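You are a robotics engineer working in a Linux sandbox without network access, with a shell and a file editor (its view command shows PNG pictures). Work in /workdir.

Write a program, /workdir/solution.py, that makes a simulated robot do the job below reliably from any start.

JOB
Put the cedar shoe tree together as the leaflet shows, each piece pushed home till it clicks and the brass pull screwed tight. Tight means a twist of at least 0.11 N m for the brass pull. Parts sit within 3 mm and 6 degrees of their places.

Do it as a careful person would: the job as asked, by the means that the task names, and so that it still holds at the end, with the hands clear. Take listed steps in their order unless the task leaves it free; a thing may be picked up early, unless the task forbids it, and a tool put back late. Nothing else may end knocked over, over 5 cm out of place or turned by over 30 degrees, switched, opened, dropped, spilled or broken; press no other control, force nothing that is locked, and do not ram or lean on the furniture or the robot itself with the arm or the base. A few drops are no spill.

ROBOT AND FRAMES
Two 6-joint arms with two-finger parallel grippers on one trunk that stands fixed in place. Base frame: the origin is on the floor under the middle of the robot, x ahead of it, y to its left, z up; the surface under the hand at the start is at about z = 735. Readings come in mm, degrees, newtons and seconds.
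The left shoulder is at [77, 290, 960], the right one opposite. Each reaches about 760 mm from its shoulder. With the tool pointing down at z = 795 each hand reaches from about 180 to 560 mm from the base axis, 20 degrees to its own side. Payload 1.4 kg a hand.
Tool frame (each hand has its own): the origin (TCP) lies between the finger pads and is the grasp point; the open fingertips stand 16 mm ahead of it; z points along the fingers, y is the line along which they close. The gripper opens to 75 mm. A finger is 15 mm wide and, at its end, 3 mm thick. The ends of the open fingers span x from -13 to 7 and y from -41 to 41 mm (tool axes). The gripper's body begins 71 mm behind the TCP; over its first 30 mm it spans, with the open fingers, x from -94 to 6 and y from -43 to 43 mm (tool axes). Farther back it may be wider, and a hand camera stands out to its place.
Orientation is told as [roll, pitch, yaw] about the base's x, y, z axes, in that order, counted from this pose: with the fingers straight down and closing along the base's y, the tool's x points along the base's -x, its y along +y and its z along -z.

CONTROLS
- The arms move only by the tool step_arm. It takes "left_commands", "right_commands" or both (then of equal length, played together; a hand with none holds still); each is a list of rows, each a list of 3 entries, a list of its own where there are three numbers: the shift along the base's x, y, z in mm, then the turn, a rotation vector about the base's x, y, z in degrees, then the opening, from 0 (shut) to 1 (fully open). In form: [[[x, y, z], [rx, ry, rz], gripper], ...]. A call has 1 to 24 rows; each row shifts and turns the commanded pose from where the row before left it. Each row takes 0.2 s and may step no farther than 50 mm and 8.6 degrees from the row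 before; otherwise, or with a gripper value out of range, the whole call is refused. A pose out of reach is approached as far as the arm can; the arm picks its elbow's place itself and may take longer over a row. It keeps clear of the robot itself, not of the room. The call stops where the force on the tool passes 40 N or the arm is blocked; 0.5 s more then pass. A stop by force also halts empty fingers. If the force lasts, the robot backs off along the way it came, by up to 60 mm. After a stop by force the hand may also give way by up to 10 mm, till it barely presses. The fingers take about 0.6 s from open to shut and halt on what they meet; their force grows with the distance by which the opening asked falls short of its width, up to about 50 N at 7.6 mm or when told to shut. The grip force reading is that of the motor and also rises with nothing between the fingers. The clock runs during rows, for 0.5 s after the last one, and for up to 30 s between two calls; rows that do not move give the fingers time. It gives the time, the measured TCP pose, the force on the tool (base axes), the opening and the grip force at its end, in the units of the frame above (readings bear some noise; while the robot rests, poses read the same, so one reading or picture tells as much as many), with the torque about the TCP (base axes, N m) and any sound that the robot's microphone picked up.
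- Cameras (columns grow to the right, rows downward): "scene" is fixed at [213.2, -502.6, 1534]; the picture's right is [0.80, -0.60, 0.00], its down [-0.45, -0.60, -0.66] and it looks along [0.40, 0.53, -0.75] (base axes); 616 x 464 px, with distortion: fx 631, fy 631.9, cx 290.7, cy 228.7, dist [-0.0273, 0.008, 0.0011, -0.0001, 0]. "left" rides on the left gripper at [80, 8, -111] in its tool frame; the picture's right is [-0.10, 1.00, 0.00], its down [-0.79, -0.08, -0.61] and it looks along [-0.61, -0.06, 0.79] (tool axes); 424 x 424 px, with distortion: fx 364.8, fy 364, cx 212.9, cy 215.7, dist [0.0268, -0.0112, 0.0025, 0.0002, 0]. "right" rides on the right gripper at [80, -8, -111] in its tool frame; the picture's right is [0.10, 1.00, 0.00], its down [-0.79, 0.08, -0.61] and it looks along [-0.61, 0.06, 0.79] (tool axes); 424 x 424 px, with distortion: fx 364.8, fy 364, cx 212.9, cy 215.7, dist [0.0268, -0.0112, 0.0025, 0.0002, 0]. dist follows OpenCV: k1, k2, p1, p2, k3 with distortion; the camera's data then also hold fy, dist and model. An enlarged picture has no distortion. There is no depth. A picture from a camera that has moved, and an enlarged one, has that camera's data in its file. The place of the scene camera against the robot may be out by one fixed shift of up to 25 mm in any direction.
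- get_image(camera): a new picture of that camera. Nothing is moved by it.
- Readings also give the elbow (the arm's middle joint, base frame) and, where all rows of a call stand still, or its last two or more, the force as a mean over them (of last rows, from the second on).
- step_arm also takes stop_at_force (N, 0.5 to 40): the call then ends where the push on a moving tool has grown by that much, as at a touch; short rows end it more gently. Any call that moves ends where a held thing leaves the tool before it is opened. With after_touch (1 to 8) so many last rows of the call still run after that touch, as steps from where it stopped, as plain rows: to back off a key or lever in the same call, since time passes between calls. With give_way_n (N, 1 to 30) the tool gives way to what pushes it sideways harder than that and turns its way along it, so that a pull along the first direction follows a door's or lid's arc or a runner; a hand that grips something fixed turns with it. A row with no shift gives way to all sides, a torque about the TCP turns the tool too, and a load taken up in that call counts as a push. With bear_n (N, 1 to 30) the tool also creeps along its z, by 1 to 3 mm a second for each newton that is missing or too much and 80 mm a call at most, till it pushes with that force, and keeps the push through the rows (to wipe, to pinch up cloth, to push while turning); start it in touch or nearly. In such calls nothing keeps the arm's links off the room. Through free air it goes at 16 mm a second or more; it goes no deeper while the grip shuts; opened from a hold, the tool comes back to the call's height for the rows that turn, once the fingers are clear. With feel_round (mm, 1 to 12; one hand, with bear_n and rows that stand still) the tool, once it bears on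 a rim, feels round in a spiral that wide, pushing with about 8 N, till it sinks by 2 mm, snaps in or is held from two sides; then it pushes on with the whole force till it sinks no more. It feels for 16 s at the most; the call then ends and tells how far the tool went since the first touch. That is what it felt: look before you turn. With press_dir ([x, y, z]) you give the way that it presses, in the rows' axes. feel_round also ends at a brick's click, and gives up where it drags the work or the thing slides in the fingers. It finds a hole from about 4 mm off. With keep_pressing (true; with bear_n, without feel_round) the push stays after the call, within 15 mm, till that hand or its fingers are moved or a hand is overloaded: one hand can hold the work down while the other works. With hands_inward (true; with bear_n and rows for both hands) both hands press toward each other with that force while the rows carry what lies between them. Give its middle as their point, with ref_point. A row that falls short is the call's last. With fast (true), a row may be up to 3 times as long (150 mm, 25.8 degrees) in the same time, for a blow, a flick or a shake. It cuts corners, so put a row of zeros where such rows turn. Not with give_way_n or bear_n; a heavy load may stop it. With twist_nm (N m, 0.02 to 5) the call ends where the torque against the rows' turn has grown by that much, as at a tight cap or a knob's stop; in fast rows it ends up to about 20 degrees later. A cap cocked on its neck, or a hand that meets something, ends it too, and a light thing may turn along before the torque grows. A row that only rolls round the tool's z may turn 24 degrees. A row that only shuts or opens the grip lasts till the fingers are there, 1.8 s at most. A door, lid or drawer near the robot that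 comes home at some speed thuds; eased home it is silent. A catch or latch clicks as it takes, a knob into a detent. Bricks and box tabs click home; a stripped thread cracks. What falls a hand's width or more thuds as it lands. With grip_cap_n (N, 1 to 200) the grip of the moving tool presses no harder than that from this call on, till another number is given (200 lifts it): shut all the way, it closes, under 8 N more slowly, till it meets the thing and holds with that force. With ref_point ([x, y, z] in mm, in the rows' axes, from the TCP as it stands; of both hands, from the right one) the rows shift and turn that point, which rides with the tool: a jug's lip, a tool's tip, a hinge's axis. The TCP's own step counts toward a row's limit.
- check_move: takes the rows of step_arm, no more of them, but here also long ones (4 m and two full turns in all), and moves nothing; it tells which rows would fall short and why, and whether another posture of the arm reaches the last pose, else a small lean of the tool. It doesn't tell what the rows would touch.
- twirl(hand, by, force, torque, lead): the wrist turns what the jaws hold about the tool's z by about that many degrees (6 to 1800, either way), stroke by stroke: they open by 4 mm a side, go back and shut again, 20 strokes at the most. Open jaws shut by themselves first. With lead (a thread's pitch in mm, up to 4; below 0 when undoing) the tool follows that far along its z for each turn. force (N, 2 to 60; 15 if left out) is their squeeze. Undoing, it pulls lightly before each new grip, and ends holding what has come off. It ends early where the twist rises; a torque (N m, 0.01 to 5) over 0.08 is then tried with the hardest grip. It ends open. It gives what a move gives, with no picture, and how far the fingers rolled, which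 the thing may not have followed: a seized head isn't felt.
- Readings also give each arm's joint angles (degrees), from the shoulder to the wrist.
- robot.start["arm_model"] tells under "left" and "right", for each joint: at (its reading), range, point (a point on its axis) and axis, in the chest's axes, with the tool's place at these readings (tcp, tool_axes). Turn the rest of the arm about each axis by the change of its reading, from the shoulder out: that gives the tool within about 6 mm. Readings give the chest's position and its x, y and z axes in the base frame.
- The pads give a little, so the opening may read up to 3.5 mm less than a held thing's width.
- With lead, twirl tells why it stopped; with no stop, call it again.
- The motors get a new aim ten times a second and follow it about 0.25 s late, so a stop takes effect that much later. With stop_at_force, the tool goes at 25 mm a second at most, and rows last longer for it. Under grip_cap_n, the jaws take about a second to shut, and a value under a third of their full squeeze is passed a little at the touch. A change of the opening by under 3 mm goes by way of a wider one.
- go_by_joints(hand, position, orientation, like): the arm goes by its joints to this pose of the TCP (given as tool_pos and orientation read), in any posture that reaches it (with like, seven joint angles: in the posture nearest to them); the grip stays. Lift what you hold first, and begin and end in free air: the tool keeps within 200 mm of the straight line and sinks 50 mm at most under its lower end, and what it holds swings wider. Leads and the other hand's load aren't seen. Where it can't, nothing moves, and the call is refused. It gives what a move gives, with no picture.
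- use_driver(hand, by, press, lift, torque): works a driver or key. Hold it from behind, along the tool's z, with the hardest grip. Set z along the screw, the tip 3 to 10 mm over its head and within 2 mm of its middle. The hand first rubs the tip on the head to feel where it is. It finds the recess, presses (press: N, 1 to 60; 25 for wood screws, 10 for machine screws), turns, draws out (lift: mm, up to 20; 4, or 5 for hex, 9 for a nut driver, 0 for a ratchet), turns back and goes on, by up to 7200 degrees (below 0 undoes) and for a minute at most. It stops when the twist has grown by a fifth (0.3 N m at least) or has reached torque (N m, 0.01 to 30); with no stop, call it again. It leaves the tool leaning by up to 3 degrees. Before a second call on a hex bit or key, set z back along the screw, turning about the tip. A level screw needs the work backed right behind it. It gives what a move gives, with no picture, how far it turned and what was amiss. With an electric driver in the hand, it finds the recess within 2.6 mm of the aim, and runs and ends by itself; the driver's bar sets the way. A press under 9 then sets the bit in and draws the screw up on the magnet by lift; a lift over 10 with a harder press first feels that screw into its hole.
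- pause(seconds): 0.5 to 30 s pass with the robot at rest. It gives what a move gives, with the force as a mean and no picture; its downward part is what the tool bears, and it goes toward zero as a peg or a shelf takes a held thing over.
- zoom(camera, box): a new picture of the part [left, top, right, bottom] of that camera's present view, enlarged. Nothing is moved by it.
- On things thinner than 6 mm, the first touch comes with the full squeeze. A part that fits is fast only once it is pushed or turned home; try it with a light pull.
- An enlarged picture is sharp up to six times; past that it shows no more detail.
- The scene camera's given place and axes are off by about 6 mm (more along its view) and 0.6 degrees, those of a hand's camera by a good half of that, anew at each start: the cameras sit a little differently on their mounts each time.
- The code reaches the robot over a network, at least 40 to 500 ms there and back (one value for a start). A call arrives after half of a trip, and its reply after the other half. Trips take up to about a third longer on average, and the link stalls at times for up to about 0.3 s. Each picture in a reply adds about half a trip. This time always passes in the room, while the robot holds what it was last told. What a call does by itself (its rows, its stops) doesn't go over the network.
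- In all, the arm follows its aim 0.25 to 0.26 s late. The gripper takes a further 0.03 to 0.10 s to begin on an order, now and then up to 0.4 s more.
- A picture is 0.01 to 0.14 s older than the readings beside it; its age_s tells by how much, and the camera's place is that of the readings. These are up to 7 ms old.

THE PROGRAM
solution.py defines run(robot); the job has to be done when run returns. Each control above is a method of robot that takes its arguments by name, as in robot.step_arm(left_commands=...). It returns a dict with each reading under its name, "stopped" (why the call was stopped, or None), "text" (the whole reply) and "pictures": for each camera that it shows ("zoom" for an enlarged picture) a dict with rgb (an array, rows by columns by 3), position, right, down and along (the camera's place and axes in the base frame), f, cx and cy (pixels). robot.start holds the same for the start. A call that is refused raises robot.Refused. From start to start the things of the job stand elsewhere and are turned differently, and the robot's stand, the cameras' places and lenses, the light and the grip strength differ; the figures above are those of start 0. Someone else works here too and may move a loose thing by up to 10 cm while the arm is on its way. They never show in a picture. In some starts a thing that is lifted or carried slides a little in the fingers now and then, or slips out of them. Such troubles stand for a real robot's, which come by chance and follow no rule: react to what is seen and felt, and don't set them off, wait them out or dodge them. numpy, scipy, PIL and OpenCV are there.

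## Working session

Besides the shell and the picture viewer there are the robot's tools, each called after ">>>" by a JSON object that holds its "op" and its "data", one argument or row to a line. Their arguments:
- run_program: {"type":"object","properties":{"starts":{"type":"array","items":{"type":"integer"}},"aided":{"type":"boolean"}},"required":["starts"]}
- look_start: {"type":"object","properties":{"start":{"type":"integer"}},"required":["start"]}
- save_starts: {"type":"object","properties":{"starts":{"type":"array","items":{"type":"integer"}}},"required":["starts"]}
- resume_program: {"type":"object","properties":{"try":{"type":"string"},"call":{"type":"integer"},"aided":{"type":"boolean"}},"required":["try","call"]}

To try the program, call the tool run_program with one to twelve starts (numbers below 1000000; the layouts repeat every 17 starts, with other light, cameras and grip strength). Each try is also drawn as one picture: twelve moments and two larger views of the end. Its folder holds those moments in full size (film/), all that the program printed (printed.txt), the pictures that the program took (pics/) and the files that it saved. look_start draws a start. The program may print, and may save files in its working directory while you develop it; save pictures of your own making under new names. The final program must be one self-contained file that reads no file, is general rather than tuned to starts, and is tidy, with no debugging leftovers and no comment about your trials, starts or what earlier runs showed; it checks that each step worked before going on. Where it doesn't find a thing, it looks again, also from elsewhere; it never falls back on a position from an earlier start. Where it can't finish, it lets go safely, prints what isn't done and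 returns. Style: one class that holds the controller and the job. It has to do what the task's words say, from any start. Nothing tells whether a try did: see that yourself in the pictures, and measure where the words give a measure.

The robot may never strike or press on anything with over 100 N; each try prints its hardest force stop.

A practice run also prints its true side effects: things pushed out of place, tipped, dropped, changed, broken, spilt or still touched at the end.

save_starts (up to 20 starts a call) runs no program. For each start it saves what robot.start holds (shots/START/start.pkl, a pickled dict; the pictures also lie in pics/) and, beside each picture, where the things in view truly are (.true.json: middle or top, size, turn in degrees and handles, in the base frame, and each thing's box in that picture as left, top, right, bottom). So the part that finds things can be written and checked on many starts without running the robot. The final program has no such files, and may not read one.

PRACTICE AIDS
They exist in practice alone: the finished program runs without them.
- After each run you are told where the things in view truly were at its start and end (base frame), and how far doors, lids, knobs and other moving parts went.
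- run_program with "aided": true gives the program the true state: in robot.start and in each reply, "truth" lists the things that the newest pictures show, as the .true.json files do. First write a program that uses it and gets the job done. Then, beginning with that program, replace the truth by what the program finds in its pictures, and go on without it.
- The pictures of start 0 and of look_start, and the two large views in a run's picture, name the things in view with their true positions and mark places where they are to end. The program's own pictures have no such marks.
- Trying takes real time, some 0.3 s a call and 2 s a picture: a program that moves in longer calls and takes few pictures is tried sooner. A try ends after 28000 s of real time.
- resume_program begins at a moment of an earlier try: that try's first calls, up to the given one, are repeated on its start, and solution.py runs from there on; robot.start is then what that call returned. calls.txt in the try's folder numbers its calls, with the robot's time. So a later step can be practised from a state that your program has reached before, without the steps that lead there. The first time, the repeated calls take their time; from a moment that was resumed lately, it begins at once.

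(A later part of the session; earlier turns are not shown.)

View /workdir/scratch/a.png

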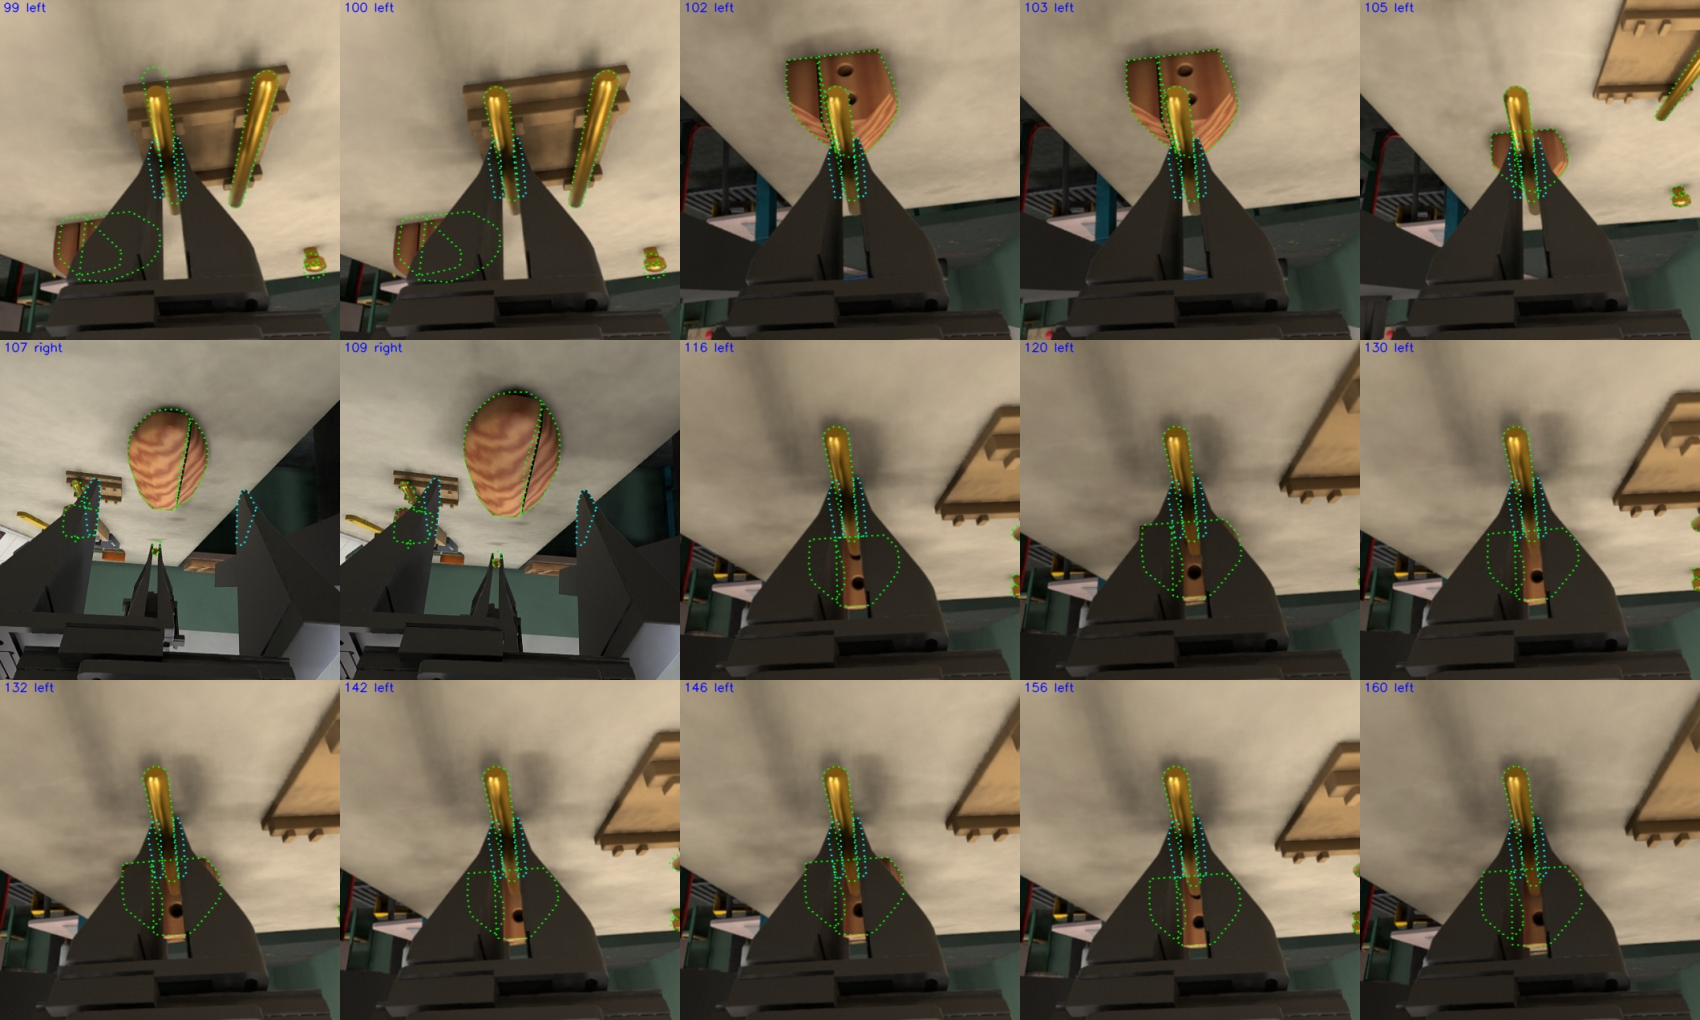

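```bash
cd /workdir; ls; wc -l src/* ; cat tools/build.sh; cat src/00_head.py
```

```text
pics
runs
scratch
shots
solution.py
src
start0
tools
   104 src/00_head.py
   252 src/02_helpers.py
   390 src/03_core.py
   178 src/04_move.py
   253 src/05_job.py
   339 src/06_steps.py
    97 src/dev.py
    34 src/shapes.txt
     8 src/x1.py
    13 src/x10.py
    19 src/x11.py
    27 src/x12.py
    32 src/x13.py
    24 src/x2.py
    18 src/x3.py
    20 src/x4.py
    18 src/x5.py
    34 src/x6.py
    21 src/x7.py
    58 src/x8.py
    17 src/x9.py
    22 src/xf.py
    33 src/xlib.py
     4 src/xr.py
  2015 total
#!/bin/sh
# usage: build.sh [dev files...]  -> solution.py
cd /workdir
cat src/00_head.py src/shapes.txt src/02_helpers.py src/03_core.py src/04_move.py src/05_job.py src/06_steps.py "$@" > ${OUT:-solution.py}
"""Puts the cedar shoe tree together: side wing, two tubes, heel block, brass pull.

The arms are soft and their readings are some degrees off, so every part is located by fitting
its outline in the hand cameras' pictures. One Kalman filter holds the parts' poses, the arms'
joint offsets and the cameras' mounts. Lengths are in mm, angles in degrees, forces in N.
"""
from functools import partial
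from itertools import product
from types import SimpleNamespace as Record

import cv2
import numpy as np
from scipy.ndimage import gaussian_filter1d, map_coordinates
from scipy.spatial import ConvexHull, KDTree
from scipy.spatial.transform import Rotation

TABLE = 735.0
FULL_GAP = 75.0
DOWN = np.diag([-1.0, 1.0, -1.0, 1.0])
JOINTS = [0, 1, 3, 4, 5, 6]
STIFFNESS = np.array([80.0, 80.0, 80.0, 10.0, 10.0, 10.0])  # N m per radian
FRICTION = np.array([0.18, 0.35, 0.25, 0.2, 0.15, 0.2])  # lag of a moving joint
LEEWAY = np.array([[6, 6, 22, 8, 8, 9], [6, 6, 10, 8, 8, 9]]).T  # kept from the joints' limits

# A finger's sections in the tool frame: z, front x, back x, inner y, outer y.
FINGER = np.array([[16, 3.5, -3.3, 0, 2.5], [15.3, 6.4, -5.3, 0, 2.7], [0, 6.5, -18.7, 0, 4],
                   [-12, 6.3, -29.6, 0.9, 7.7], [-20, 6.9, -34.8, 0.9, 10.5],
                   [-35, 6.8, -49.7, 1.7, 16.9], [-60, 7, -92, 1.5, 27]])
# The gripper's body and its camera: half the width, and the corners' x and z.
HAND = [(45, [(-64, -45), (-94, -62), (-94, -100), (-45, -160), (8, -160), (8, -45)]),
        (20, [(8, -100), (97, -98), (100, -120), (8, -160)])]
STRETCHED = 50  # with its elbow bent less than this, an arm swings easily
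SHELF = (185.0, 915.0)  # front and top of the robot's own shelf
# How far beyond its outline a solid of each kind is taken to hide edges.
MARGINS = {"wood": 1.2, "brass": 1.2, "dark": 0.7, "hole": 2.5}

# Spots on the table to look at, and where a hand hovers to see what it is about to grip.
LOOKOUTS = [("right", (490, -180)), ("left", (460, 80)), ("right", (480, -400)),
            ("right", (590, -50)), ("right", (650, -290)), ("left", (570, 150)),
            ("right", (370, -80)), ("left", (360, 60)), ("right", (350, -300)),
            ("left", (450, 260)), ("left", (290, 260)), ("left", (270, 90)),
            ("right", (270, -100))]
HOVER = (25, 0, -95)
NEAR = 480  # up to here the arms are steady enough to join parts
FARTHEST = 700.0  # beyond this there is only the leaflet, with its drawings of the parts
# Spots of the table that are checked for other things before a part is put down.
CELLS = np.array(list(product(range(220, 560, 8), range(-440, 441, 8), [TABLE])))

# Where the parts belong in the toe's frame, and how deep a tube sits in a block.
WING_SEAT = (0, -0.8, 0)
TUBE_SEATS = [(-35.5, 1, 14), (-35.5, 1, 36)]
HEEL_SEAT = (-68.5, -2.2, 0)
PULL_SEAT = (-90.5, -2.2, 50)
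SOCKET = 20.0
# Aims tried one after another at a hole: across the camera's view, and along it.
SEARCH = [(0, 0), (0, 1.8), (0, -1.8), (1.8, 0), (-1.8, 0), (0, 3.6), (0, -3.6), (1.8, 2),
          (-1.8, 2), (1.8, -2), (-1.8, -2)]
TIGHT = 0.24  # N m as read: the 0.11 asked for, plus the joints' friction and noise

# How a part is gripped: fingertips' place in its frame, the hand's yaws and leans (the first is
# best), its largest roll, turns of the part that leave its shape alone, how far back the fingers
# clear it, their gap round it, its width, the squeeze.
TOE_GRIP = Record(tip=(37, 11.5, 6), yaws=(180, 174, 186), leans=(22, 16, 10), roll=24, turns=[0],
                  clearance=55, gap=75, width=51, force=40)
PAIR_GRIP = Record(tip=(5, -5, 6), yaws=[180], leans=(20, 14, 26), roll=4, turns=[0],
                   clearance=60, gap=75, width=68, force=40)
WING_GRIP = Record(tip=(36, -28.5, 5), yaws=(180, 174, 168, 162, 186, 192), leans=(20, 15, 10),
                   roll=20, turns=[0], clearance=55, gap=35, width=24, force=35)
TUBE_GRIP = Record(tip=(-8, 0, -8), yaws=(0, 6, -6), leans=(20, 16), roll=24, turns=(0, 180),
                   clearance=40, gap=30, width=8, force=45)
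HEEL_GRIP = Record(tip=(-20, 0, 12), yaws=(0, 6, -6, 12, -12), leans=(16, 12, 8), roll=20,
                   turns=[0], clearance=60, gap=72, width=52, force=40)
FETCH_GRIP = Record(tip=(2, 0, 9), yaws=[0], leans=(30, 35), roll=0, turns=(20, 0, 40, 60, 80, -20),
                    clearance=45, gap=46, width=24, force=35)
SCREW_GRIP = Record(tip=(0, 0, 8), yaws=[0], leans=[0], roll=0, turns=(-30, -60, 0, -90),
                    clearance=45, gap=46, width=24, force=35)
# For a pull that lies on its side: two grips that can stand it up, and one that can only move it.
RIGHTING_GRIPS = [Record(tip=(4.7, 0, 13.5), yaws=[yaw], leans=[lean], roll=0, turns=[0],
                         clearance=45, gap=46, width=24, force=35)
                  for yaw, lean in ((180, -32), (0, 42))]
SHIFTING_GRIPS = [Record(tip=(8.5, 0, 17), yaws=[yaw], leans=leans, roll=0, turns=[0],
                         clearance=45, gap=46, width=24, force=35)
                  for yaw, leans in ((180, (-64, -49)), (0, (84, 99)))]
# The parted fingertips, just above the toe's front, before they hold it down.
STEADY_GRIP = Record(tip=(90, 0, 31), yaws=(180, 170, 190), leans=(38, 34), roll=0, turns=[0],
                     clearance=50, gap=26)

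# What a piece of work needs round a part: free areas (x from, x to, y from, y to) and hand poses
# within reach (arm, fingertips, yaw, lean).
WING_WORK = Record(areas=[(-25, 120, -74, 44)],
                   poses=[("right", (36, -52, 13), 180, 20), ("right", (42, -66, 5), 180, 20),
                          ("right", (5, -5, 6), 180, 20), ("right", (37, 11.5, 6), 180, 22),
                          ("right", (65, -5, 87), 180, 20)])
REAR_WORK = Record(areas=[(-10, 120, -46, 42), (-195, 0, -20, 20), (-175, -60, -44, 40)],
                   poses=[("right", (90, 0, 23), 180, 38), ("right", (168, 0, 90), 180, 38),
                          ("right", (5, -5, 6), 180, 20), ("left", (-25, 1, 72), 0, 20),
                          ("left", (-135, 1, 75), 0, 20), ("left", (-43, 1, 6), 0, 20),
                          ("left", (-135, -2, 8), 0, 16), ("left", (-90, -2, 58), -20, 0),
                          ("left", (-90, -2, 90), 30, 0), ("left", (-90, -2, 58), 60, 0)])
# The part of the tube rest that lies under one tube.
BED = [[x, y, 4] for x in range(-44, 45, 11) for y in (-17, 0, 17)]

# Corners of the wooden parts. Toe and wing share a frame: x runs from the rear face to the tip.
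# The heel's x points out of its drilled face. All stand on z = 0.
```

```bash
cd /workdir; cat src/shapes.txt | cut -c1-160 | head -80; cat src/02_helpers.py
```

```text
TOE_CORNERS = """
0,23.7,0 0,-15,0 0,26.1,31.1 0,25.7,36.4 0,-15,51.9 0,10.5,52 15.8,3.2,52.2 30.9,35,0 26.4,1.1,49.2
42.6,37.8,0 35.2,36.3,13.4 44.2,36.6,18.6 35.5,35.8,19.6 46.6,38.3,12.5 55.7,38.1,0 57.7,37.4,12.5
56.5,35,18 59.9,-15,33.5 69.8,35.1,0 70.9,34.3,12.3 70.6,30.9,17.8 82.5,30.5,0 84.1,29.2,12.3
84.5,24.3,19.1 93.9,24.7,0 102.4,19.3,0 96.3,22.9,12.7 102.7,-15,18.5 97,17.5,19.5 95.4,-15,22
96.6,3.7,25.9 109.5,13.6,0 113.5,3.9,0 114.7,-5.6,0 107.1,-15,0 114.7,-7.8,5.2 106.7,-15,10.5
111,-11.3,11.7 113,10.2,12.9 105.7,16.4,14.3 106.2,-15,14.7 111.7,-10,16.1 114.3,5.1,18.3
107.4,11,19.2 112.6,-6,19.3 112.9,-0.8,20.6 106.7,2.1,22.9 117.9,-2.2,5.1 117.7,4.3,7.5
115.8,-5.4,16 117.5,-0.5,16.6"""
WING_CORNERS = """
0,-35.2,0 0,-16,0 0,-35.7,18.8 0,-34.3,30.1 0,-32.4,34.4 0,-16,48.6 12.5,-37.6,0 11.5,-16,45.7
23.5,-39.5,0 20.9,-39.4,13.4 18.1,-38.2,21 19.9,-35.3,29 23.3,-16,42.4 33,-40.7,0 30.4,-40.9,12.2
28,-39.8,18.9 29.2,-36.1,25.8 41.4,-40.7,0 39.5,-41.2,11.5 38.6,-39.9,17.3 38.8,-36,22.9 48.5,-40,0
49.1,-40,10.6 49.1,-38.4,15.8 48.9,-34.9,20.5 49.5,-16,34.6 56.4,-38.3,0 59.3,-37.4,9.8
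59.1,-36,14.5 67.5,-35,0 69.6,-34.1,9.2 68.8,-33.4,13.5 68.9,-30.1,18.2 78.8,-30.7,0 79,-30.6,8.4
77.9,-30.2,12.7 78,-26.6,18 88.3,-26.1,0 93.7,-23,6.8 87.1,-26.9,7.5 86.5,-26.5,12.5
94.3,-22.3,12.7 93.3,-20.7,16.9 86.1,-23.4,17.7 90.7,-16,21.8 95.9,-21.8,0 100.6,-18.7,0
104.4,-16,0 104.2,-16,9.4 100.2,-18.6,11.9 103.6,-16,14 99.1,-18.4,15.6 101.4,-16,16.7
96.7,-16,19.5"""
HEEL_CORNERS = """
-57.3,6.8,0 -58.3,0,0 -57.1,-7.1,0 -57.8,8.7,8 -58.9,1.6,8 -58.6,-6.1,8 -55.9,-10.8,8 -55.1,12.3,28
-57.7,6.2,28 -58.6,0.4,28 -58,-4.8,28 -56,-10.1,28 -55.8,6.3,39 -57.3,0,39 -55.5,-7.1,39
-49.9,17.3,0 -54.4,12.6,0 -53.6,-13.3,0 -48.3,-18.3,0 -46.9,20.1,8 -52.5,15.8,8 -52.8,-15.2,8
-46.3,-20.2,8 -45,21.3,17 -49.5,18.7,17 -53.6,14.9,17 -53.9,-14.3,17 -49,-18.7,17 -50.1,17.4,28
-51.3,-16.1,28 -49.5,15.9,39 -53.9,11.7,39 -52.1,-13.1,39 -49.2,-16.1,39 -45.5,16.4,50
-50.4,12.2,50 -53.3,7.1,50 -54.7,-0.1,50 -53.1,-7.5,50 -49.4,-12.8,50 -45,-16.3,50 -42.6,21.9,0
-42.1,-21.6,0 -35.5,-23.6,0 -38.2,23.9,8 -36.4,-24.1,8 -39.3,23.6,17 -44.7,-21.3,17 -39.5,-23.4,17
-36.4,24,28 -43.9,21.5,28 -43.8,-21.2,28 -35.1,-23.9,28 -36.1,22.8,39 -43.7,19.7,39 -45,-18.7,39
-37.6,-21.9,39 -40.1,19.2,50 -40.3,-18.6,50 -34.2,24.3,0 -25.9,-25.1,0 -27.2,26,8 -25.5,-25.7,8
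-31.1,25.7,17 -30.6,-25.4,17 -27.2,25.4,28 -25,-25.3,28 -26.6,24,39 -26.1,-23.9,39 -33,21,50
-34.2,-20.3,50 -25.3,-21.6,50 -25,25.4,0 -18.8,26.5,17 -17,-26.7,17 -15.5,25.5,28 -23.8,22.1,50
-13.6,25.3,0 -13.6,-25.8,0 -14.3,26.2,8 -13.6,-26.5,8 -13.5,-25.9,28 -11.8,22.3,50 -13.5,-22.3,50
0,23.8,0 0,-26,0 0,24.4,8 0,-26.6,8 0,24.7,17 0,-26.9,17 0,24,28 0,-26.2,28 0,-24.7,39 0,21.4,50
0,-22.6,50"""

Trouble = RuntimeError


def among(thing, things):
    return any(thing is other for other in things)


def frame(shift=(0, 0, 0), turn=(0, 0, 0)):
    """A pose from a position and a rotation vector."""
    pose = np.eye(4)
    pose[:3, :3] = cv2.Rodrigues(np.radians(np.asarray(turn, float)))[0]
    pose[:3, 3] = shift
    return pose


def inverse(pose):
    return np.linalg.inv(pose)


def rotvec(matrix):
    return Rotation.from_matrix(matrix[:3, :3]).as_rotvec(degrees=True)


def twist(start, end):
    """Shift and turn from one pose to another, in the first one's axes."""
    step = inverse(start) @ end
    return np.r_[step[:3, 3], rotvec(step)]


def stride(start, end):
    """Shift and turn from one pose to another, in the base's axes."""
    return np.r_[end[:3, 3] - start[:3, 3], rotvec(end[:3, :3] @ start[:3, :3].T)]


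def apart(first, second):
    return np.linalg.norm(first[:3, 3] - second[:3, 3])


def nudged(pose, step):
    return pose @ frame(step[:3], step[3:])


def shifted(pose, shift):
    return frame(shift) @ pose


def between(start, end, share):
    step = stride(start, end) * share
    pose = frame(turn=step[3:]) @ start
    pose[:3, 3] = start[:3, 3] + step[:3]
    return pose


def apply(pose, points):
    return np.asarray(points, float) @ pose[:3, :3].T + pose[:3, 3]


def heading(pose):
    return np.degrees(np.arctan2(pose[1, 0], pose[0, 0]))


def on_table(x, y, yaw):
    return frame((x, y, TABLE), (0, 0, yaw))


def paced(start, goals, speed):
    """Poses a row apart on straight lines through the goals, slower at both ends."""
    poses = [start]
    for goal in goals:
        first, step = poses[-1], stride(poses[-1], goal)
        length = max(np.linalg.norm(step[:3]), 6 * np.linalg.norm(step[3:]))
        if length > 0.01:
            shares = np.linspace(0, 1, 2 + int(length / speed))[1:]
            poses += [between(first, goal, share) for share in shares]
    if len(poses) == 1:
        return poses
    while np.linalg.norm(stride(*poses[-2:])) > 10:
        poses.insert(-1, between(*poses[-2:], 0.55))
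    if np.linalg.norm(stride(*poses[:2])) > 20:
        poses.insert(1, between(*poses[:2], 0.35))
    return poses[1:]


def room(site, areas, points):
    """How far each point stays from these areas round a site."""
    x, y, _ = apply(inverse(site), points).T
    return np.min([np.max([x0 - x, x - x1, y0 - y, y - y1], 0) for x0, x1, y0, y1 in areas], 0)


def hand_pose(tip, yaw, lean=0.0, roll=0.0):
    """The tool with its fingertips at tip, its body toward yaw, leaning to its camera's side."""
    return (frame(tip, (0, 0, yaw)) @ frame(turn=(roll, 0, 0)) @ frame(turn=(0, -lean, 0))
            @ DOWN @ frame((0, 0, -16)))


def piece(points, material, axis=(0, 0, 1)):
    """A convex solid with its corners, its bounding planes and, if it is round, its axis."""
    hull = ConvexHull(points)
    planes = np.unique(hull.equations.round(4), axis=0)
    return Record(points=np.asarray(points, float)[hull.vertices], planes=planes,
                  material=material, axis=np.array(axis, float))


def carved(corners):
    return piece([[float(v) for v in c.split(",")] for c in corners.split()], "wood")


def turned(profile, pose=np.eye(4), material="brass"):
    """A round piece from (z, radius) pairs."""
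    angles = np.radians(np.arange(0, 360, 15))
    rings = [np.c_[r * np.cos(angles), r * np.sin(angles), z + 0 * angles] for z, r in profile]
    return piece(apply(pose, np.vstack(rings)), material, pose[:3, 2])


def placed(part, pose):
    return piece(apply(pose, part.points), part.material, pose[:3, :3] @ part.axis)


def gripper_pieces(gap):
    """Both fingertips first, then the rest of the fingers and the body."""
    levels = [np.array([[x, y + gap / 2, z] for x in (front, back) for y in (inner, outer)])
              for z, front, back, inner, outer in FINGER]
    spans = [levels[:3]] + [levels[i:i + 2] for i in range(2, len(levels) - 1)]
    fingers = [piece(np.vstack(span) * [1, side, 1], "dark") for span in spans for side in (1, -1)]
    body = [[x, y, z] for x in (-94, 8) for y in (-80, 80) for z in (-100, -58)]
    return fingers + [piece(body, "dark")]


def forward(arm, q):
    """Tool pose and Jacobian (per degree) at these joint angles."""
    pose, axes, points = np.eye(4), [], []
    for axis, point, angle in zip(arm.axes, arm.points, q - arm.zero):
        axes.append(pose[:3, :3] @ axis)
        points.append(apply(pose, point))
        joint = frame(turn=axis * angle)
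        joint[:3, 3] = point - joint[:3, :3] @ point
        pose = pose @ joint
    pose = pose @ arm.zero_pose
    axes = np.array(axes)
    return pose, np.vstack([np.radians(np.cross(axes, pose[:3, 3] - points)).T, axes.T])


def joints_for(arm, goal, q, margin=0.0):
    """Joint angles near q that give this tool pose, and by how much they miss it."""
    weight = np.array([1, 1, 1, 4, 4, 4.0])
    for _ in range(40):
        pose, jacobian = forward(arm, q)
        miss = stride(pose, goal) * weight
        if np.abs(miss).max() < 0.01:
            break
        jacobian = jacobian * weight[:, None]
        step = np.linalg.solve(jacobian.T @ jacobian + 0.03 * np.eye(6), jacobian.T @ miss)
        step *= min(1.0, 20 / np.abs(step).max())
        q = np.clip(q + step, *(arm.limits + margin * np.array([1, -1])).T)
    return q, np.linalg.norm(miss)


def camera_pose(picture):
    axes = np.transpose([picture["right"], picture["down"], picture["along"]])
    return frame(picture["position"], rotvec(axes))


def project(view, points):
    return points[:, :2] / np.maximum(points[:, 2:], 1.0) * view.focal + view.centre


def sample(image, pixels):
    return map_coordinates(image, [pixels[..., 1], pixels[..., 0]], order=1, mode="nearest")


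def colour_maps(view, rgb, table):
    """Per material: a signal that falls across its edge, where it is, and where it is not."""
    red, green, blue = (rgb * table[1] / table).transpose(2, 0, 1)
    r, g, b = ((cv2.GaussianBlur(rgb, (0, 0), 0.8) + 6) / table).transpose(2, 0, 1)
    ruddy, yellow = np.log(r / g), np.log(g / b)
    view.signal = {"wood": red - green, "brass": green - 0.4 * red - 0.9 * blue,
                   "dark": -0.5 * red, "hole": -0.5 * red}
    view.patch = {"wood": (ruddy > 0.22) & (yellow < 0.55), "brass": yellow > 0.48}
    view.inside = {"wood": view.patch["wood"], "brass": view.patch["brass"] | (b < 0.55),
                   "dark": (r < 0.55) & (ruddy < 0.2), "hole": r < 0.35}
    view.outside = {"wood": (ruddy < 0.12) & (yellow < 0.25), "dark": r > 0.55,
                    "brass": (yellow < 0.42) | (ruddy > 0.3), "hole": (ruddy > 0.22) & (r > 0.2)}
    view.murky = (g < 0.36) & (ruddy < 0.15) & (yellow < 0.25)
    view.bare = (g > 0.36) & (np.abs(ruddy) < 0.12) & (np.abs(yellow) < 0.25)


def bare_beside(view, tube):
    """The share of bare table in what shows on both sides of a tube (camera frame)."""
    beside = apply(tube, list(product(range(-30, 31, 6), (-10, 10), [0])))
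    return sample(view.bare.astype(np.float32), project(view, beside)).mean()


def outline(view, part, pose, spacing):
    """Points along a convex piece's outline (camera frame), with outward picture normals."""
    corners = apply(pose, part.points)
    corners = corners[corners[:, 2] > 12]
    if len(corners) < 4:
        return np.zeros((0, 3)), np.zeros((0, 2))
    pixels = project(view, corners)
    ring = cv2.convexHull(pixels.astype(np.float32), returnPoints=False)[:, 0]
    after = np.roll(ring, -1)
    sides = pixels[after] - pixels[ring]
    lengths = np.linalg.norm(sides, axis=1) + 1e-9
    ends = np.r_[0, np.cumsum(lengths)]
    along = np.arange(spacing / 2, ends[-1], spacing)
    side = np.searchsorted(ends, along) - 1
    share = ((along - ends[side]) / lengths[side])[:, None]
    first, second = corners[ring[side]], corners[after[side]]
    near, far = (1 - share) / first[:, 2:], share / second[:, 2:]
    normals = sides[side][:, ::-1] * [1, -1] / lengths[side, None]
    return (first * near + second * far) / (near + far), normals


def covered(points, material, solids):
    """Which outline points lie behind a solid, or before brass, a hole or their own material."""
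    hidden = np.zeros(len(points), bool)
    for kind, planes in solids:
        slope = points @ planes[:, :3].T
        cut = -planes[:, 3] / np.where(np.abs(slope) < 1e-9, 1e-9, slope)
        enter = np.where(slope < 0, cut, 0).max(1)
        leave = np.where(slope > 0, cut, np.inf).min(1)
        hidden |= (enter < leave) & ((enter < 1) | (kind in (material, "brass", "hole")))
    return hidden


def solid(part, pose, margin):
    planes = part.planes @ inverse(pose)
    planes[:, 3] -= margin
    return part.material, planes


def glancing_rim(part, rays, outward):
    """Width of the rim in which polished brass mirrors its background and so seems to end."""
    slant = 1 - (rays @ part.axis) ** 2 / (rays ** 2).sum(1) + 1e-6
    sideways = np.clip(1 - (outward @ part.axis) ** 2 / slant, 0, 1)
    return 0.11 * (part.material == "brass") * sideways / np.maximum(slant, 0.15)


def find_edges(view, pixels, normals, material, reach):
    """Distance along each normal to the material's edge, and whether there is one."""
    steps = np.arange(-reach - 3, reach + 3.01, 0.5)
    track = pixels[:, None] + normals[:, None] * steps[None, :, None]
    fall = -gaussian_filter1d(sample(view.signal[material], track), 1.6, axis=1, order=1)
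    column, row = np.clip(track.round().astype(int), 0, view.size - 1).transpose(2, 0, 1)
    inside, outside = view.inside[material][row, column], view.outside[material][row, column]
    fitting = (inside[:, :-12] | inside[:, 2:-10]) & (outside[:, 12:] | outside[:, 10:-2])
    score = fall[:, 6:-6] * fitting * np.exp(-0.5 * (steps[6:-6] / reach) ** 2)
    best, index = score.argmax(1) + 6, np.arange(len(pixels))
    before, peak, after = fall[index, best - 1], fall[index, best], fall[index, best + 1]
    fine = np.clip(0.5 * (before - after) / np.minimum(before - 2 * peak + after, -1e-9), -1, 1)
    return steps[best] + 0.5 * fine, score.max(1) > 0.5
```

```bash
cd /workdir; cat src/03_core.py
```

```text
class ShoeTreeJob:
    """The controller (sensing, seeing, moving) and the steps of the job."""

    def __init__(self, robot):
        self.robot = robot
        self.left, self.right = self.arms = [self.make_arm("left", 0), self.make_arm("right", 12)]
        along_x = frame(turn=(0, 90, 0))
        tube = [turned([(-53.5, 2.8), (-51.3, 4.5), (51.3, 4.5), (53.5, 2.8)], along_x)]
        pull = [turned([(12, 7.7), (16, 12.3), (24.3, 12.3), (27.3, 8.5), (28.7, 3)]),
                turned([(0, 7.7), (12, 7.7)])]
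        stud = turned([(50, 3), (60.5, 3), (62, 1.8)], frame((-22, 0, 0)))
        self.hand = [piece([[x, y, z] for x, z in corners for y in (-half, half)], "dark")
                     for half, corners in HAND]
        standing = [Record(pose=np.eye(4), yaws=range(0, 360, 12))]
        lying = [Record(pose=frame((0, 0, z)), yaws=range(-180, 0, 6)) for z in (18, 4.5)]
        upright = Record(pose=np.eye(4), yaws=[0])
        fallen = Record(pose=frame((0, 0, 7.4), (0, 74, 0)), yaws=range(0, 360, 20))
        self.things = []
        self.toe = self.make_thing("toe block", [carved(TOE_CORNERS)], TOE_GRIP, standing)
        self.toe.holes = [turned([(-0.2, 4.8), (0, 4.8)], frame((0, y, z + 0.6)) @ along_x, "hole")
                          for _, y, z in TUBE_SEATS]
        self.wing = self.make_thing("side wing", [carved(WING_CORNERS)], WING_GRIP, standing)
        self.heel = self.make_thing("heel block", [carved(HEEL_CORNERS), stud], HEEL_GRIP, standing)
        self.tubes = [self.make_thing(name, tube, TUBE_GRIP, lying, spin=3)
                      for name in ("first tube", "second tube")]
        self.pull = self.make_thing("brass pull", pull, SCREW_GRIP, [upright, fallen], spin=5)
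        self.beds, self.surveyed, self.bare = {}, *np.zeros((2, len(CELLS)), bool)
        arm_spread = [1.5, 2, 2, 2.5, 2.5, 2.5, 4, 3, 5, 0.3, 0.3, 0.3]
        self.cov = np.diag(np.r_[arm_spread, arm_spread, np.zeros(6 * len(self.things))] ** 2)
        self.clicks = self.fitted = 0
        self.sense(robot.start)
        for arm in self.arms:
            arm.command, arm.opening = arm.read, min(1.0, arm.gap / FULL_GAP)
            arm.camera = inverse(arm.read) @ camera_pose(robot.start["pictures"][arm.name])

    def make_arm(self, name, slot):
        start = self.robot.start
        model = start["arm_model"][name]
        chest = np.eye(4)
        chest[:3, :3], chest[:3, 3] = np.transpose(start["chest axes"]), start["chest position"]
        axes = np.array(model["axis"])[JOINTS] @ chest[:3, :3].T
        tool = Rotation.from_matrix(chest[:3, :3] @ np.transpose(model["tool_axes"]))
        return Record(name=name, slot=slot, zero=np.array(model["at"])[JOINTS],
                      limits=np.array(model["range"])[JOINTS],
                      axes=axes / np.linalg.norm(axes, axis=1)[:, None],
                      points=apply(chest, np.array(model["point"])[JOINTS]),
                      zero_pose=frame(apply(chest, model["tcp"]), tool.as_rotvec(degrees=True)),
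                      offsets=np.zeros(6), mount=np.zeros(6), sag=np.zeros(6), way=np.zeros(6),
                      q=None, table_colour=None, calibrated=False, astray=False)

    def make_thing(self, name, pieces, grip, rests, spin=None):
        """rests: the ways it can lie on the table; spin: the turn that its outline doesn't show."""
        thing = Record(name=name, pieces=pieces, grip=grip, rests=rests, spin=spin, holes=[],
                       pose=None, origin=None, last=None, holder=None, seen=None,
                       slot=24 + 6 * len(self.things), middle=pieces[0].points.mean(0))
        self.things.append(thing)
        return thing

    # ---- What is known: readings and the filter

    def sense(self, reply):
        """Takes in a reply's readings."""
        for arm in self.arms:
            turn = Rotation.from_euler("xyz", reply[arm.name + "_orientation"], degrees=True)
            pose = frame(reply[arm.name + "_tool_pos"], turn.as_rotvec(degrees=True)) @ DOWN
            self.note_pose(arm, pose, np.array(reply[arm.name + "_joint angles"])[JOINTS])
            arm.gap, arm.twist = reply[arm.name + "_finger_gap"], reply[arm.name + "_ft_torque"][2]
        self.clicks += "snap" in reply["text"] or "click" in reply["text"]
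        return reply

    def note_pose(self, arm, pose, angles):
        """Notes a tool's pose as read. The joint offsets grow less sure as the arm moves."""
        q = joints_for(arm, pose, angles, -5.0)[0]
        if arm.q is not None:
            moved, index = np.abs(q - arm.q), arm.slot + np.arange(6)
            self.cov[index, index] += (0.002 * moved + 0.0008 * moved.mean()
                                       + 0.01 * np.minimum(moved, 1.0))
        arm.read, arm.q = pose, q

    def tool(self, arm, change=None):
        """The true pose of an arm's tool."""
        extra = 0 if change is None else change[arm.slot:arm.slot + 6]
        return forward(arm, arm.q + arm.offsets + extra)[0]

    def where(self, thing, change=None):
        """The true pose of a thing in the base frame."""
        pose = thing.pose if change is None else nudged(thing.pose, change[thing.slot:][:6])
        return self.tool(thing.holder, change) @ pose if thing.holder else pose

    def camera(self, view, change=None):
        arm = view.arm
        mount = arm.mount + (0 if change is None else change[arm.slot + 6:arm.slot + 12])
        return self.tool(arm, change) @ shifted(arm.camera, mount[:3]) @ frame(turn=mount[3:])

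    def seen_from(self, view, thing, change=None):
        """A thing's pose in the camera's frame; None stands for the camera's own gripper."""
        pose = self.where(thing, change) if thing else self.tool(view.arm, change)
        return inverse(self.camera(view, change)) @ pose

    def sensitivity(self, view, thing, change):
        """How that pose changes with the filter's state."""
        slots = set(range(view.arm.slot, view.arm.slot + 12))
        if thing:
            slots |= set(range(thing.slot, thing.slot + 6))
            if thing.holder:
                slots |= set(range(thing.holder.slot, thing.holder.slot + 6))
        pose, jacobian = self.seen_from(view, thing, change), np.zeros((6, len(change)))
        for slot in slots:
            probe = change.copy()
            probe[slot] += 0.01
            jacobian[:, slot] = twist(pose, self.seen_from(view, thing, probe)) / 0.01
        return pose, jacobian

    def absorb(self, view, thing, fit):
        """Updates the filter with a fitted outline."""
        change = np.zeros(len(self.cov))
        for _ in range(3):
            pose, jacobian = self.sensitivity(view, thing, change)
            spread = jacobian @ self.cov @ jacobian.T + 0.12 ** 2 * np.eye(6)
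            gain = self.cov @ jacobian.T @ np.linalg.inv(np.eye(6) + fit.weight @ spread)
            change = gain @ (fit.pull - fit.weight @ (twist(fit.pose, pose) - jacobian @ change))
        self.cov -= gain @ fit.weight @ jacobian @ self.cov
        self.cov = (self.cov + self.cov.T) / 2
        for arm in self.arms:
            arm.offsets = arm.offsets + change[arm.slot:arm.slot + 6]
            arm.mount = arm.mount + change[arm.slot + 6:arm.slot + 12]
        for other in self.things:
            if other.pose is not None:
                other.pose = nudged(other.pose, change[other.slot:other.slot + 6])

    def doubt(self, thing, shift, turn, afresh=False):
        """Allows that a thing has moved: along the table, or between the fingers."""
        block = slice(thing.slot, thing.slot + 6)
        if afresh:
            self.cov[block, :] = self.cov[:, block] = 0
        if thing.holder:
            to_thing = np.kron(np.eye(2), thing.pose[:3, :3].T)
            to_thing[:3, 3:] = np.radians(np.cross(thing.pose[:3, :3].T, thing.pose[:3, 3])) * -1
            spread = to_thing * [shift, shift / 3, shift, turn / 2, turn, turn / 2]
        else:
            rise = min(shift, 3.0) * (thing.pose[2, 3] > TABLE + 40)
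            spread = np.kron(np.eye(2), thing.pose[:3, :3].T) * [shift, shift, rise, 0, 0, turn]
        if thing.spin:
            spread[thing.spin] = 0
        self.cov[block, block] += spread @ spread.T

    def lay(self, thing, pose, shift=3.0, turn=3.0):
        """Notes that a thing lies on the table at about this pose."""
        rest = min(thing.rests, key=lambda rest: np.linalg.norm(
            (pose[2] - rest.pose[2] - (0, 0, 0, TABLE)) * (30, 30, 30, 1)))
        yaw = heading(pose @ inverse(rest.pose)) if len(rest.yaws) > 1 else 0.0
        thing.holder, thing.pose = None, on_table(*pose[:2, 3], yaw) @ rest.pose
        self.doubt(thing, shift, turn, afresh=True)

    def forget(self, thing):
        """Notes that a thing has to be found anew, and where it was last."""
        if thing.pose is not None:
            thing.last = apply(self.where(thing), thing.middle)[:2]
        thing.holder = thing.pose = None

    # ---- Seeing

    def picture(self, arm):
        """A hand camera's view, taken once the arm has stopped swinging."""
        for _ in range(6):
            before, picture = arm.read, self.robot.get_image(camera=arm.name)["pictures"][arm.name]
            self.note_pose(arm, camera_pose(picture) @ inverse(arm.camera), arm.q)
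            if np.linalg.norm(stride(before, arm.read)) < 2.2:
                break
        rgb = picture["rgb"].astype(np.float32)
        view = Record(arm=arm, size=np.array(rgb.shape[1::-1]),
                      focal=np.array([picture["f"], picture.get("fy", picture["f"])]),
                      centre=np.array([picture["cx"], picture["cy"]]))
        lens = np.c_[np.r_[np.diag(view.focal), [[0, 0]]], np.r_[view.centre, 1]]
        grid = cv2.initUndistortRectifyMap(lens, np.array(picture.get("dist", np.zeros(5))), None,
                                           lens, rgb.shape[1::-1], cv2.CV_32FC1)
        rgb = cv2.remap(rgb, *grid, cv2.INTER_CUBIC, borderMode=cv2.BORDER_REPLICATE).clip(0)
        if arm.table_colour is None:
            arm.table_colour = np.median(rgb[20:170, 60:-60].reshape(-1, 3), axis=0) + 6
        colour_maps(view, rgb, arm.table_colour)
        view.grippers = {hand.name: gripper_pieces(hand.gap) for hand in self.arms}
        return view

    def solids(self, view, apart_from=None):
        """All known things and both grippers, as (piece, pose in the camera's frame)."""
        back, found = inverse(self.camera(view)), []
        for thing in self.things:
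            if thing is not apart_from and thing.pose is not None:
                found += [(part, back @ self.where(thing)) for part in thing.pieces + thing.holes]
        for hand in self.arms:
            if hand is not apart_from:
                pose = back @ self.tool(hand)
                found += [(part, pose) for part in view.grippers[hand.name]]
        return found

    def measure(self, view, pieces, pose, reach, others):
        """Edge offsets (mm) along the visible outline, and how a change of pose moves them."""
        rows, whole = [], 0
        for part in pieces:
            scale = max(apply(pose, part.points)[:, 2].mean(), 60) / view.focal[0]
            points, normals = outline(view, part, pose, max(2.0, 1.2 / scale))
            pixels = project(view, points)
            seam = 2.0 * (part.material == "wood")
            siblings = [solid(other, pose, 0.3 + seam * (other.material == "wood"))
                        for other in pieces if other is not part]
            keep = ~covered(points, part.material, siblings)
            whole += keep.sum()
            keep &= ((pixels > 5) & (pixels < view.size - 6)).all(1)
            keep[keep] = ~covered(points[keep], part.material, others)
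            if not keep.any():
                continue
            points, normals, pixels = points[keep], normals[keep], pixels[keep]
            offsets, found = find_edges(view, pixels, normals, part.material,
                                        np.ceil(max(1.5, reach / scale)))
            column, row = (pixels + 2.5 * normals).round().astype(int).T
            scales = points[:, 2] / view.focal[0]
            outward = np.c_[normals, -(normals * points[:, :2]).sum(1) / points[:, 2]]
            outward = outward @ pose[:3, :3]
            lever = np.radians(np.cross(apply(inverse(pose), points), outward))
            sector = np.floor(np.arctan2(normals[:, 1], normals[:, 0]) * 4 / np.pi)
            rim = glancing_rim(part, points @ pose[:3, :3], outward)
            table = np.c_[outward, lever, scales, rim, offsets * scales + rim, found, sector]
            rows.append(table[found | ~view.murky[row, column]])
        rows = np.vstack(rows) if rows else np.zeros((0, 11))
        return rows[:, :8], rows[:, 8], rows[:, 9] > 0, rows[:, 10], whole

    def fit(self, view, thing, pieces, start, spread, reach):
        """Fits an outline from a guessed pose; quality is the share of it that lies on edges."""
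        others = [solid(part, pose, MARGINS[part.material])
                  for part, pose in self.solids(view, thing or view.arm)]
        # Beside the pose, two biases are fitted: of all edges, and of the brass's mirroring rim.
        prior = np.diag(1 / np.r_[np.ones(6), 0.3, 0.05 if thing and thing.holder else 1.0] ** 2)
        prior[:6, :6] = np.linalg.inv(spread + 0.12 ** 2 * np.eye(6))
        state, reaches = np.zeros(8), [reach]
        while reaches[-1] > 0.8:
            reaches.append(reaches[-1] * 0.75)
        for reach in reaches + reaches[-1:] * 2:
            pose = nudged(start, state[:6])
            slopes, offsets, found, sectors, whole = self.measure(view, pieces, pose, reach, others)
            if found.sum() < 8:
                return Record(quality=0.0, shown=len(found) / max(whole, 1), count=len(found))
            pixel, error = slopes[:, 6], offsets - slopes[:, 6:] @ state[6:]
            noise = np.hypot(np.hypot(0.25, 0.5 * pixel), 0.4 * reach)
            weights = found / noise ** 2 / (1 + (2 * error / noise) ** 2)
            normal = slopes.T @ (slopes * weights[:, None])
            state += np.linalg.solve(normal + prior, slopes.T @ (weights * error) - prior @ state)
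        pull = slopes.T @ (weights * offsets)
        lump = normal[:6, 6:] @ np.linalg.inv(normal[6:, 6:] + prior[6:, 6:])
        close = found & (np.abs(error) < np.maximum(0.45, 0.8 * pixel) + 0.7 * slopes[:, 7])
        _, sector, crowd = np.unique(sectors, return_inverse=True, return_counts=True)
        quality = np.average(close, weights=1 / np.maximum(crowd[sector], 4))
        strain = state @ prior @ state
        if among(thing, self.tubes) and not thing.holder:
            # Its outline hardly tells a tube on the rest from one on the table; the ground does.
            raised = np.sign(thing.pose[2, 3] - TABLE - 10)
            quality -= 2 * max(0.0, raised * (bare_beside(view, pose) - 0.55))
        return Record(pose=pose, weight=normal[:6, :6] - lump @ normal[6:, :6],
                      pull=pull[:6] - lump @ pull[6:], shown=len(found) / whole, count=len(found),
                      quality=quality - 0.01 * max(0.0, strain - 20), strain=strain)

    def expect(self, view, thing):
        """Where a thing should show in the camera's frame, and the covariance of that."""
        pose, jacobian = self.sensitivity(view, thing, np.zeros(len(self.cov)))
        return pose, jacobian @ self.cov @ jacobian.T

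    def track(self, view, thing, pieces, needed=True):
        """Looks for pieces where they are expected. True: seen; False: gone; None: unclear."""
        settled, best = self.cov, None
        for shift, turn, penalty in [(0.15, 0.15, 0.0), (4.0, 6.0, 0.06)][:1 + needed]:
            self.cov = settled.copy()
            if thing:
                self.doubt(thing, shift, turn)
            pose, spread = self.expect(view, thing)
            sigma = np.sqrt(np.abs(np.diag(spread)))
            reach = np.clip(2 * (sigma[:3].max() + 0.8 * sigma[3:].max()), 2.0, 10.0)
            fit = self.fit(view, thing, pieces, pose, spread, reach)
            fit.cov, fit.quality = self.cov, fit.quality - penalty
            fit.hidden = fit.count < (40 if not needed else 10 if fit.shown > 0.2 else 20)
            if not best or (fit.quality > best.quality and not fit.hidden):
                best = fit
            if best.hidden or best.quality > 0.85:
                break
        if best.hidden or best.quality < (0.6 if needed else 0.8):
            self.cov = settled
            return None if best.hidden or best.quality > 0.5 else False
        self.cov = best.cov
        self.absorb(view, thing, best)
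        return True

    def guesses(self, view, thing):
        """Poses on the table at which a thing's shape covers patches of its colour, best first."""
        material, camera = thing.pieces[0].material, self.camera(view)
        mask = cv2.morphologyEx(view.patch[material].astype(np.uint8), cv2.MORPH_CLOSE,
                                np.ones((3, 3)))
        evidence = 2 * mask.astype(np.float32) - 1
        for part, pose in self.solids(view, thing):
            corners = apply(pose, part.points)
            if (corners[:, 2] > 12).all():
                hull = cv2.convexHull(project(view, corners).astype(np.int32))
                cv2.fillConvexPoly(evidence, hull, 0)
            elif part.material == "dark":
                evidence[view.murky] = 0

        def under(pixel, lying):
            """The thing, lying this way, where its outline shows round this pixel."""
            aim, centre = pixel, apply(lying, thing.middle)
            for _ in range(3):
                ray = camera[:3, :3] @ np.r_[(aim - view.centre) / view.focal, 1]
                spot = camera[:3, 3] + ray * (camera[2, 3] - centre[2]) / max(-ray[2], 0.1)
                pose = shifted(lying, spot - centre)
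                corners = apply(inverse(camera) @ pose, thing.pieces[0].points)
                aim = aim + np.clip(pixel - project(view, corners).mean(0), -50, 50)
            return pose

        ways = [on_table(0, 0, yaw) @ rest.pose for rest in thing.rests for yaw in rest.yaws]
        pad, found = 150, []
        padded = cv2.copyMakeBorder(evidence, pad, pad, pad, pad, cv2.BORDER_CONSTANT, value=0)
        _, _, boxes, middles = cv2.connectedComponentsWithStats((evidence > 0).astype(np.uint8))
        for (x, y, width, height, area), middle in zip(boxes[1:], middles[1:]):
            for lying in ways if area > 60 else []:
                pose = inverse(camera) @ under(middle, lying)
                shapes = [project(view, apply(pose, part.points)) - middle
                          for part in thing.pieces[:2] if part.material == material]
                half = int(np.abs(np.vstack(shapes)).max()) + 5
                if half > pad or pose[2, 3] > 750:
                    continue
                stamp = np.zeros((2 * half + 1, 2 * half + 1), np.float32)
                for shape in shapes:
                    hull = cv2.convexHull((8 * (shape + half)).astype(np.int32))
                    cv2.fillConvexPoly(stamp, hull, 1, shift=3)
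                if area < 0.25 * stamp.sum():
                    continue
                rim = cv2.dilate(stamp, np.ones((7, 7))) - stamp
                window = padded[y + pad - half:y + height + pad + half,
                                x + pad - half:x + width + pad + half]
                scores = cv2.matchTemplate(window, stamp / stamp.sum() - rim / rim.sum(),
                                           cv2.TM_CCORR)
                _, score, _, peak = cv2.minMaxLoc(scores)
                found.append((score, under(np.add(peak, (x, y)), lying)))
        found.sort(key=lambda guess: -guess[0])
        chosen = []
        for score, pose in found:
            gaps = [twist(pose @ frame(thing.middle), other @ frame(thing.middle))
                    for other in chosen]
            new = all(np.linalg.norm(gap[:3]) > 12 or np.linalg.norm(gap[3:]) > 21 for gap in gaps)
            if score > 0.8 and new and pose[0, 3] < FARTHEST and len(chosen) < 10:
                chosen.append(pose)
        if thing is self.pull and self.toe.pose is not None and not among(self.heel, self.things):
            chosen.append(self.over_stud(3, 0))
        return chosen

    def slips(self, thing):
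        """Poses to which a held thing may have slid down or swung round in the fingers."""
        down = -self.tool(thing.holder)[2, :3] * [1, 0, 1]
        return [frame(down * drop, (0, swing, 0)) @ thing.pose
                for drop in (0, 10, 20) for swing in (0, -15, 15, -30, 30)]

    def detect(self, view, thing):
        """Looks for a thing anywhere in this picture: on the table, or between the fingers."""
        known, settled, fits = thing.pose, self.cov.copy(), []
        for pose in self.slips(thing) if thing.holder else self.guesses(view, thing):
            thing.pose = pose
            self.doubt(thing, 6.0, 8.0, afresh=True)
            fit = self.fit(view, thing, thing.pieces, *self.expect(view, thing), 5.0)
            if fit.quality > 0.75 and (fit.count > 25 if thing.holder else fit.shown > 0.6):
                unusual = abs(pose[2, 3] - TABLE - thing.rests[0].pose[2, 3]) > 1
                fit.guess, fit.score = pose, 100 * fit.quality - fit.strain - 8 * unusual
                fits.append(fit)
        thing.pose, self.cov = known, settled
        if known is not None:
            pose, spread = self.expect(view, thing)
            for fit in sorted(fits, key=lambda fit: -fit.score):
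                gap = twist(pose, fit.pose)
                blend = np.eye(6) + (spread + np.eye(6)) @ fit.weight
                alike = thing.holder or abs(fit.guess[2, 3] - known[2, 3]) < 5
                if alike and gap @ fit.weight @ np.linalg.solve(blend, gap) < 25:
                    self.absorb(view, thing, fit)
                    return True
        if thing is self.pull and not thing.holder:
            # Any small brass thing looks somewhat like the pull.
            fits = [fit for fit in fits if fit.quality > 0.88 and fit.shown > 0.9
                    and (fit.guess[2, 2] > 0.9 or fit.pose[2, 3] < 520)]
        if fits:
            best = max(fits, key=lambda fit: fit.score)
            thing.pose = best.guess
            self.doubt(thing, 8.0 if thing.holder else 50.0, 15.0, afresh=True)
            self.absorb(view, thing, best)
        return bool(fits)
```

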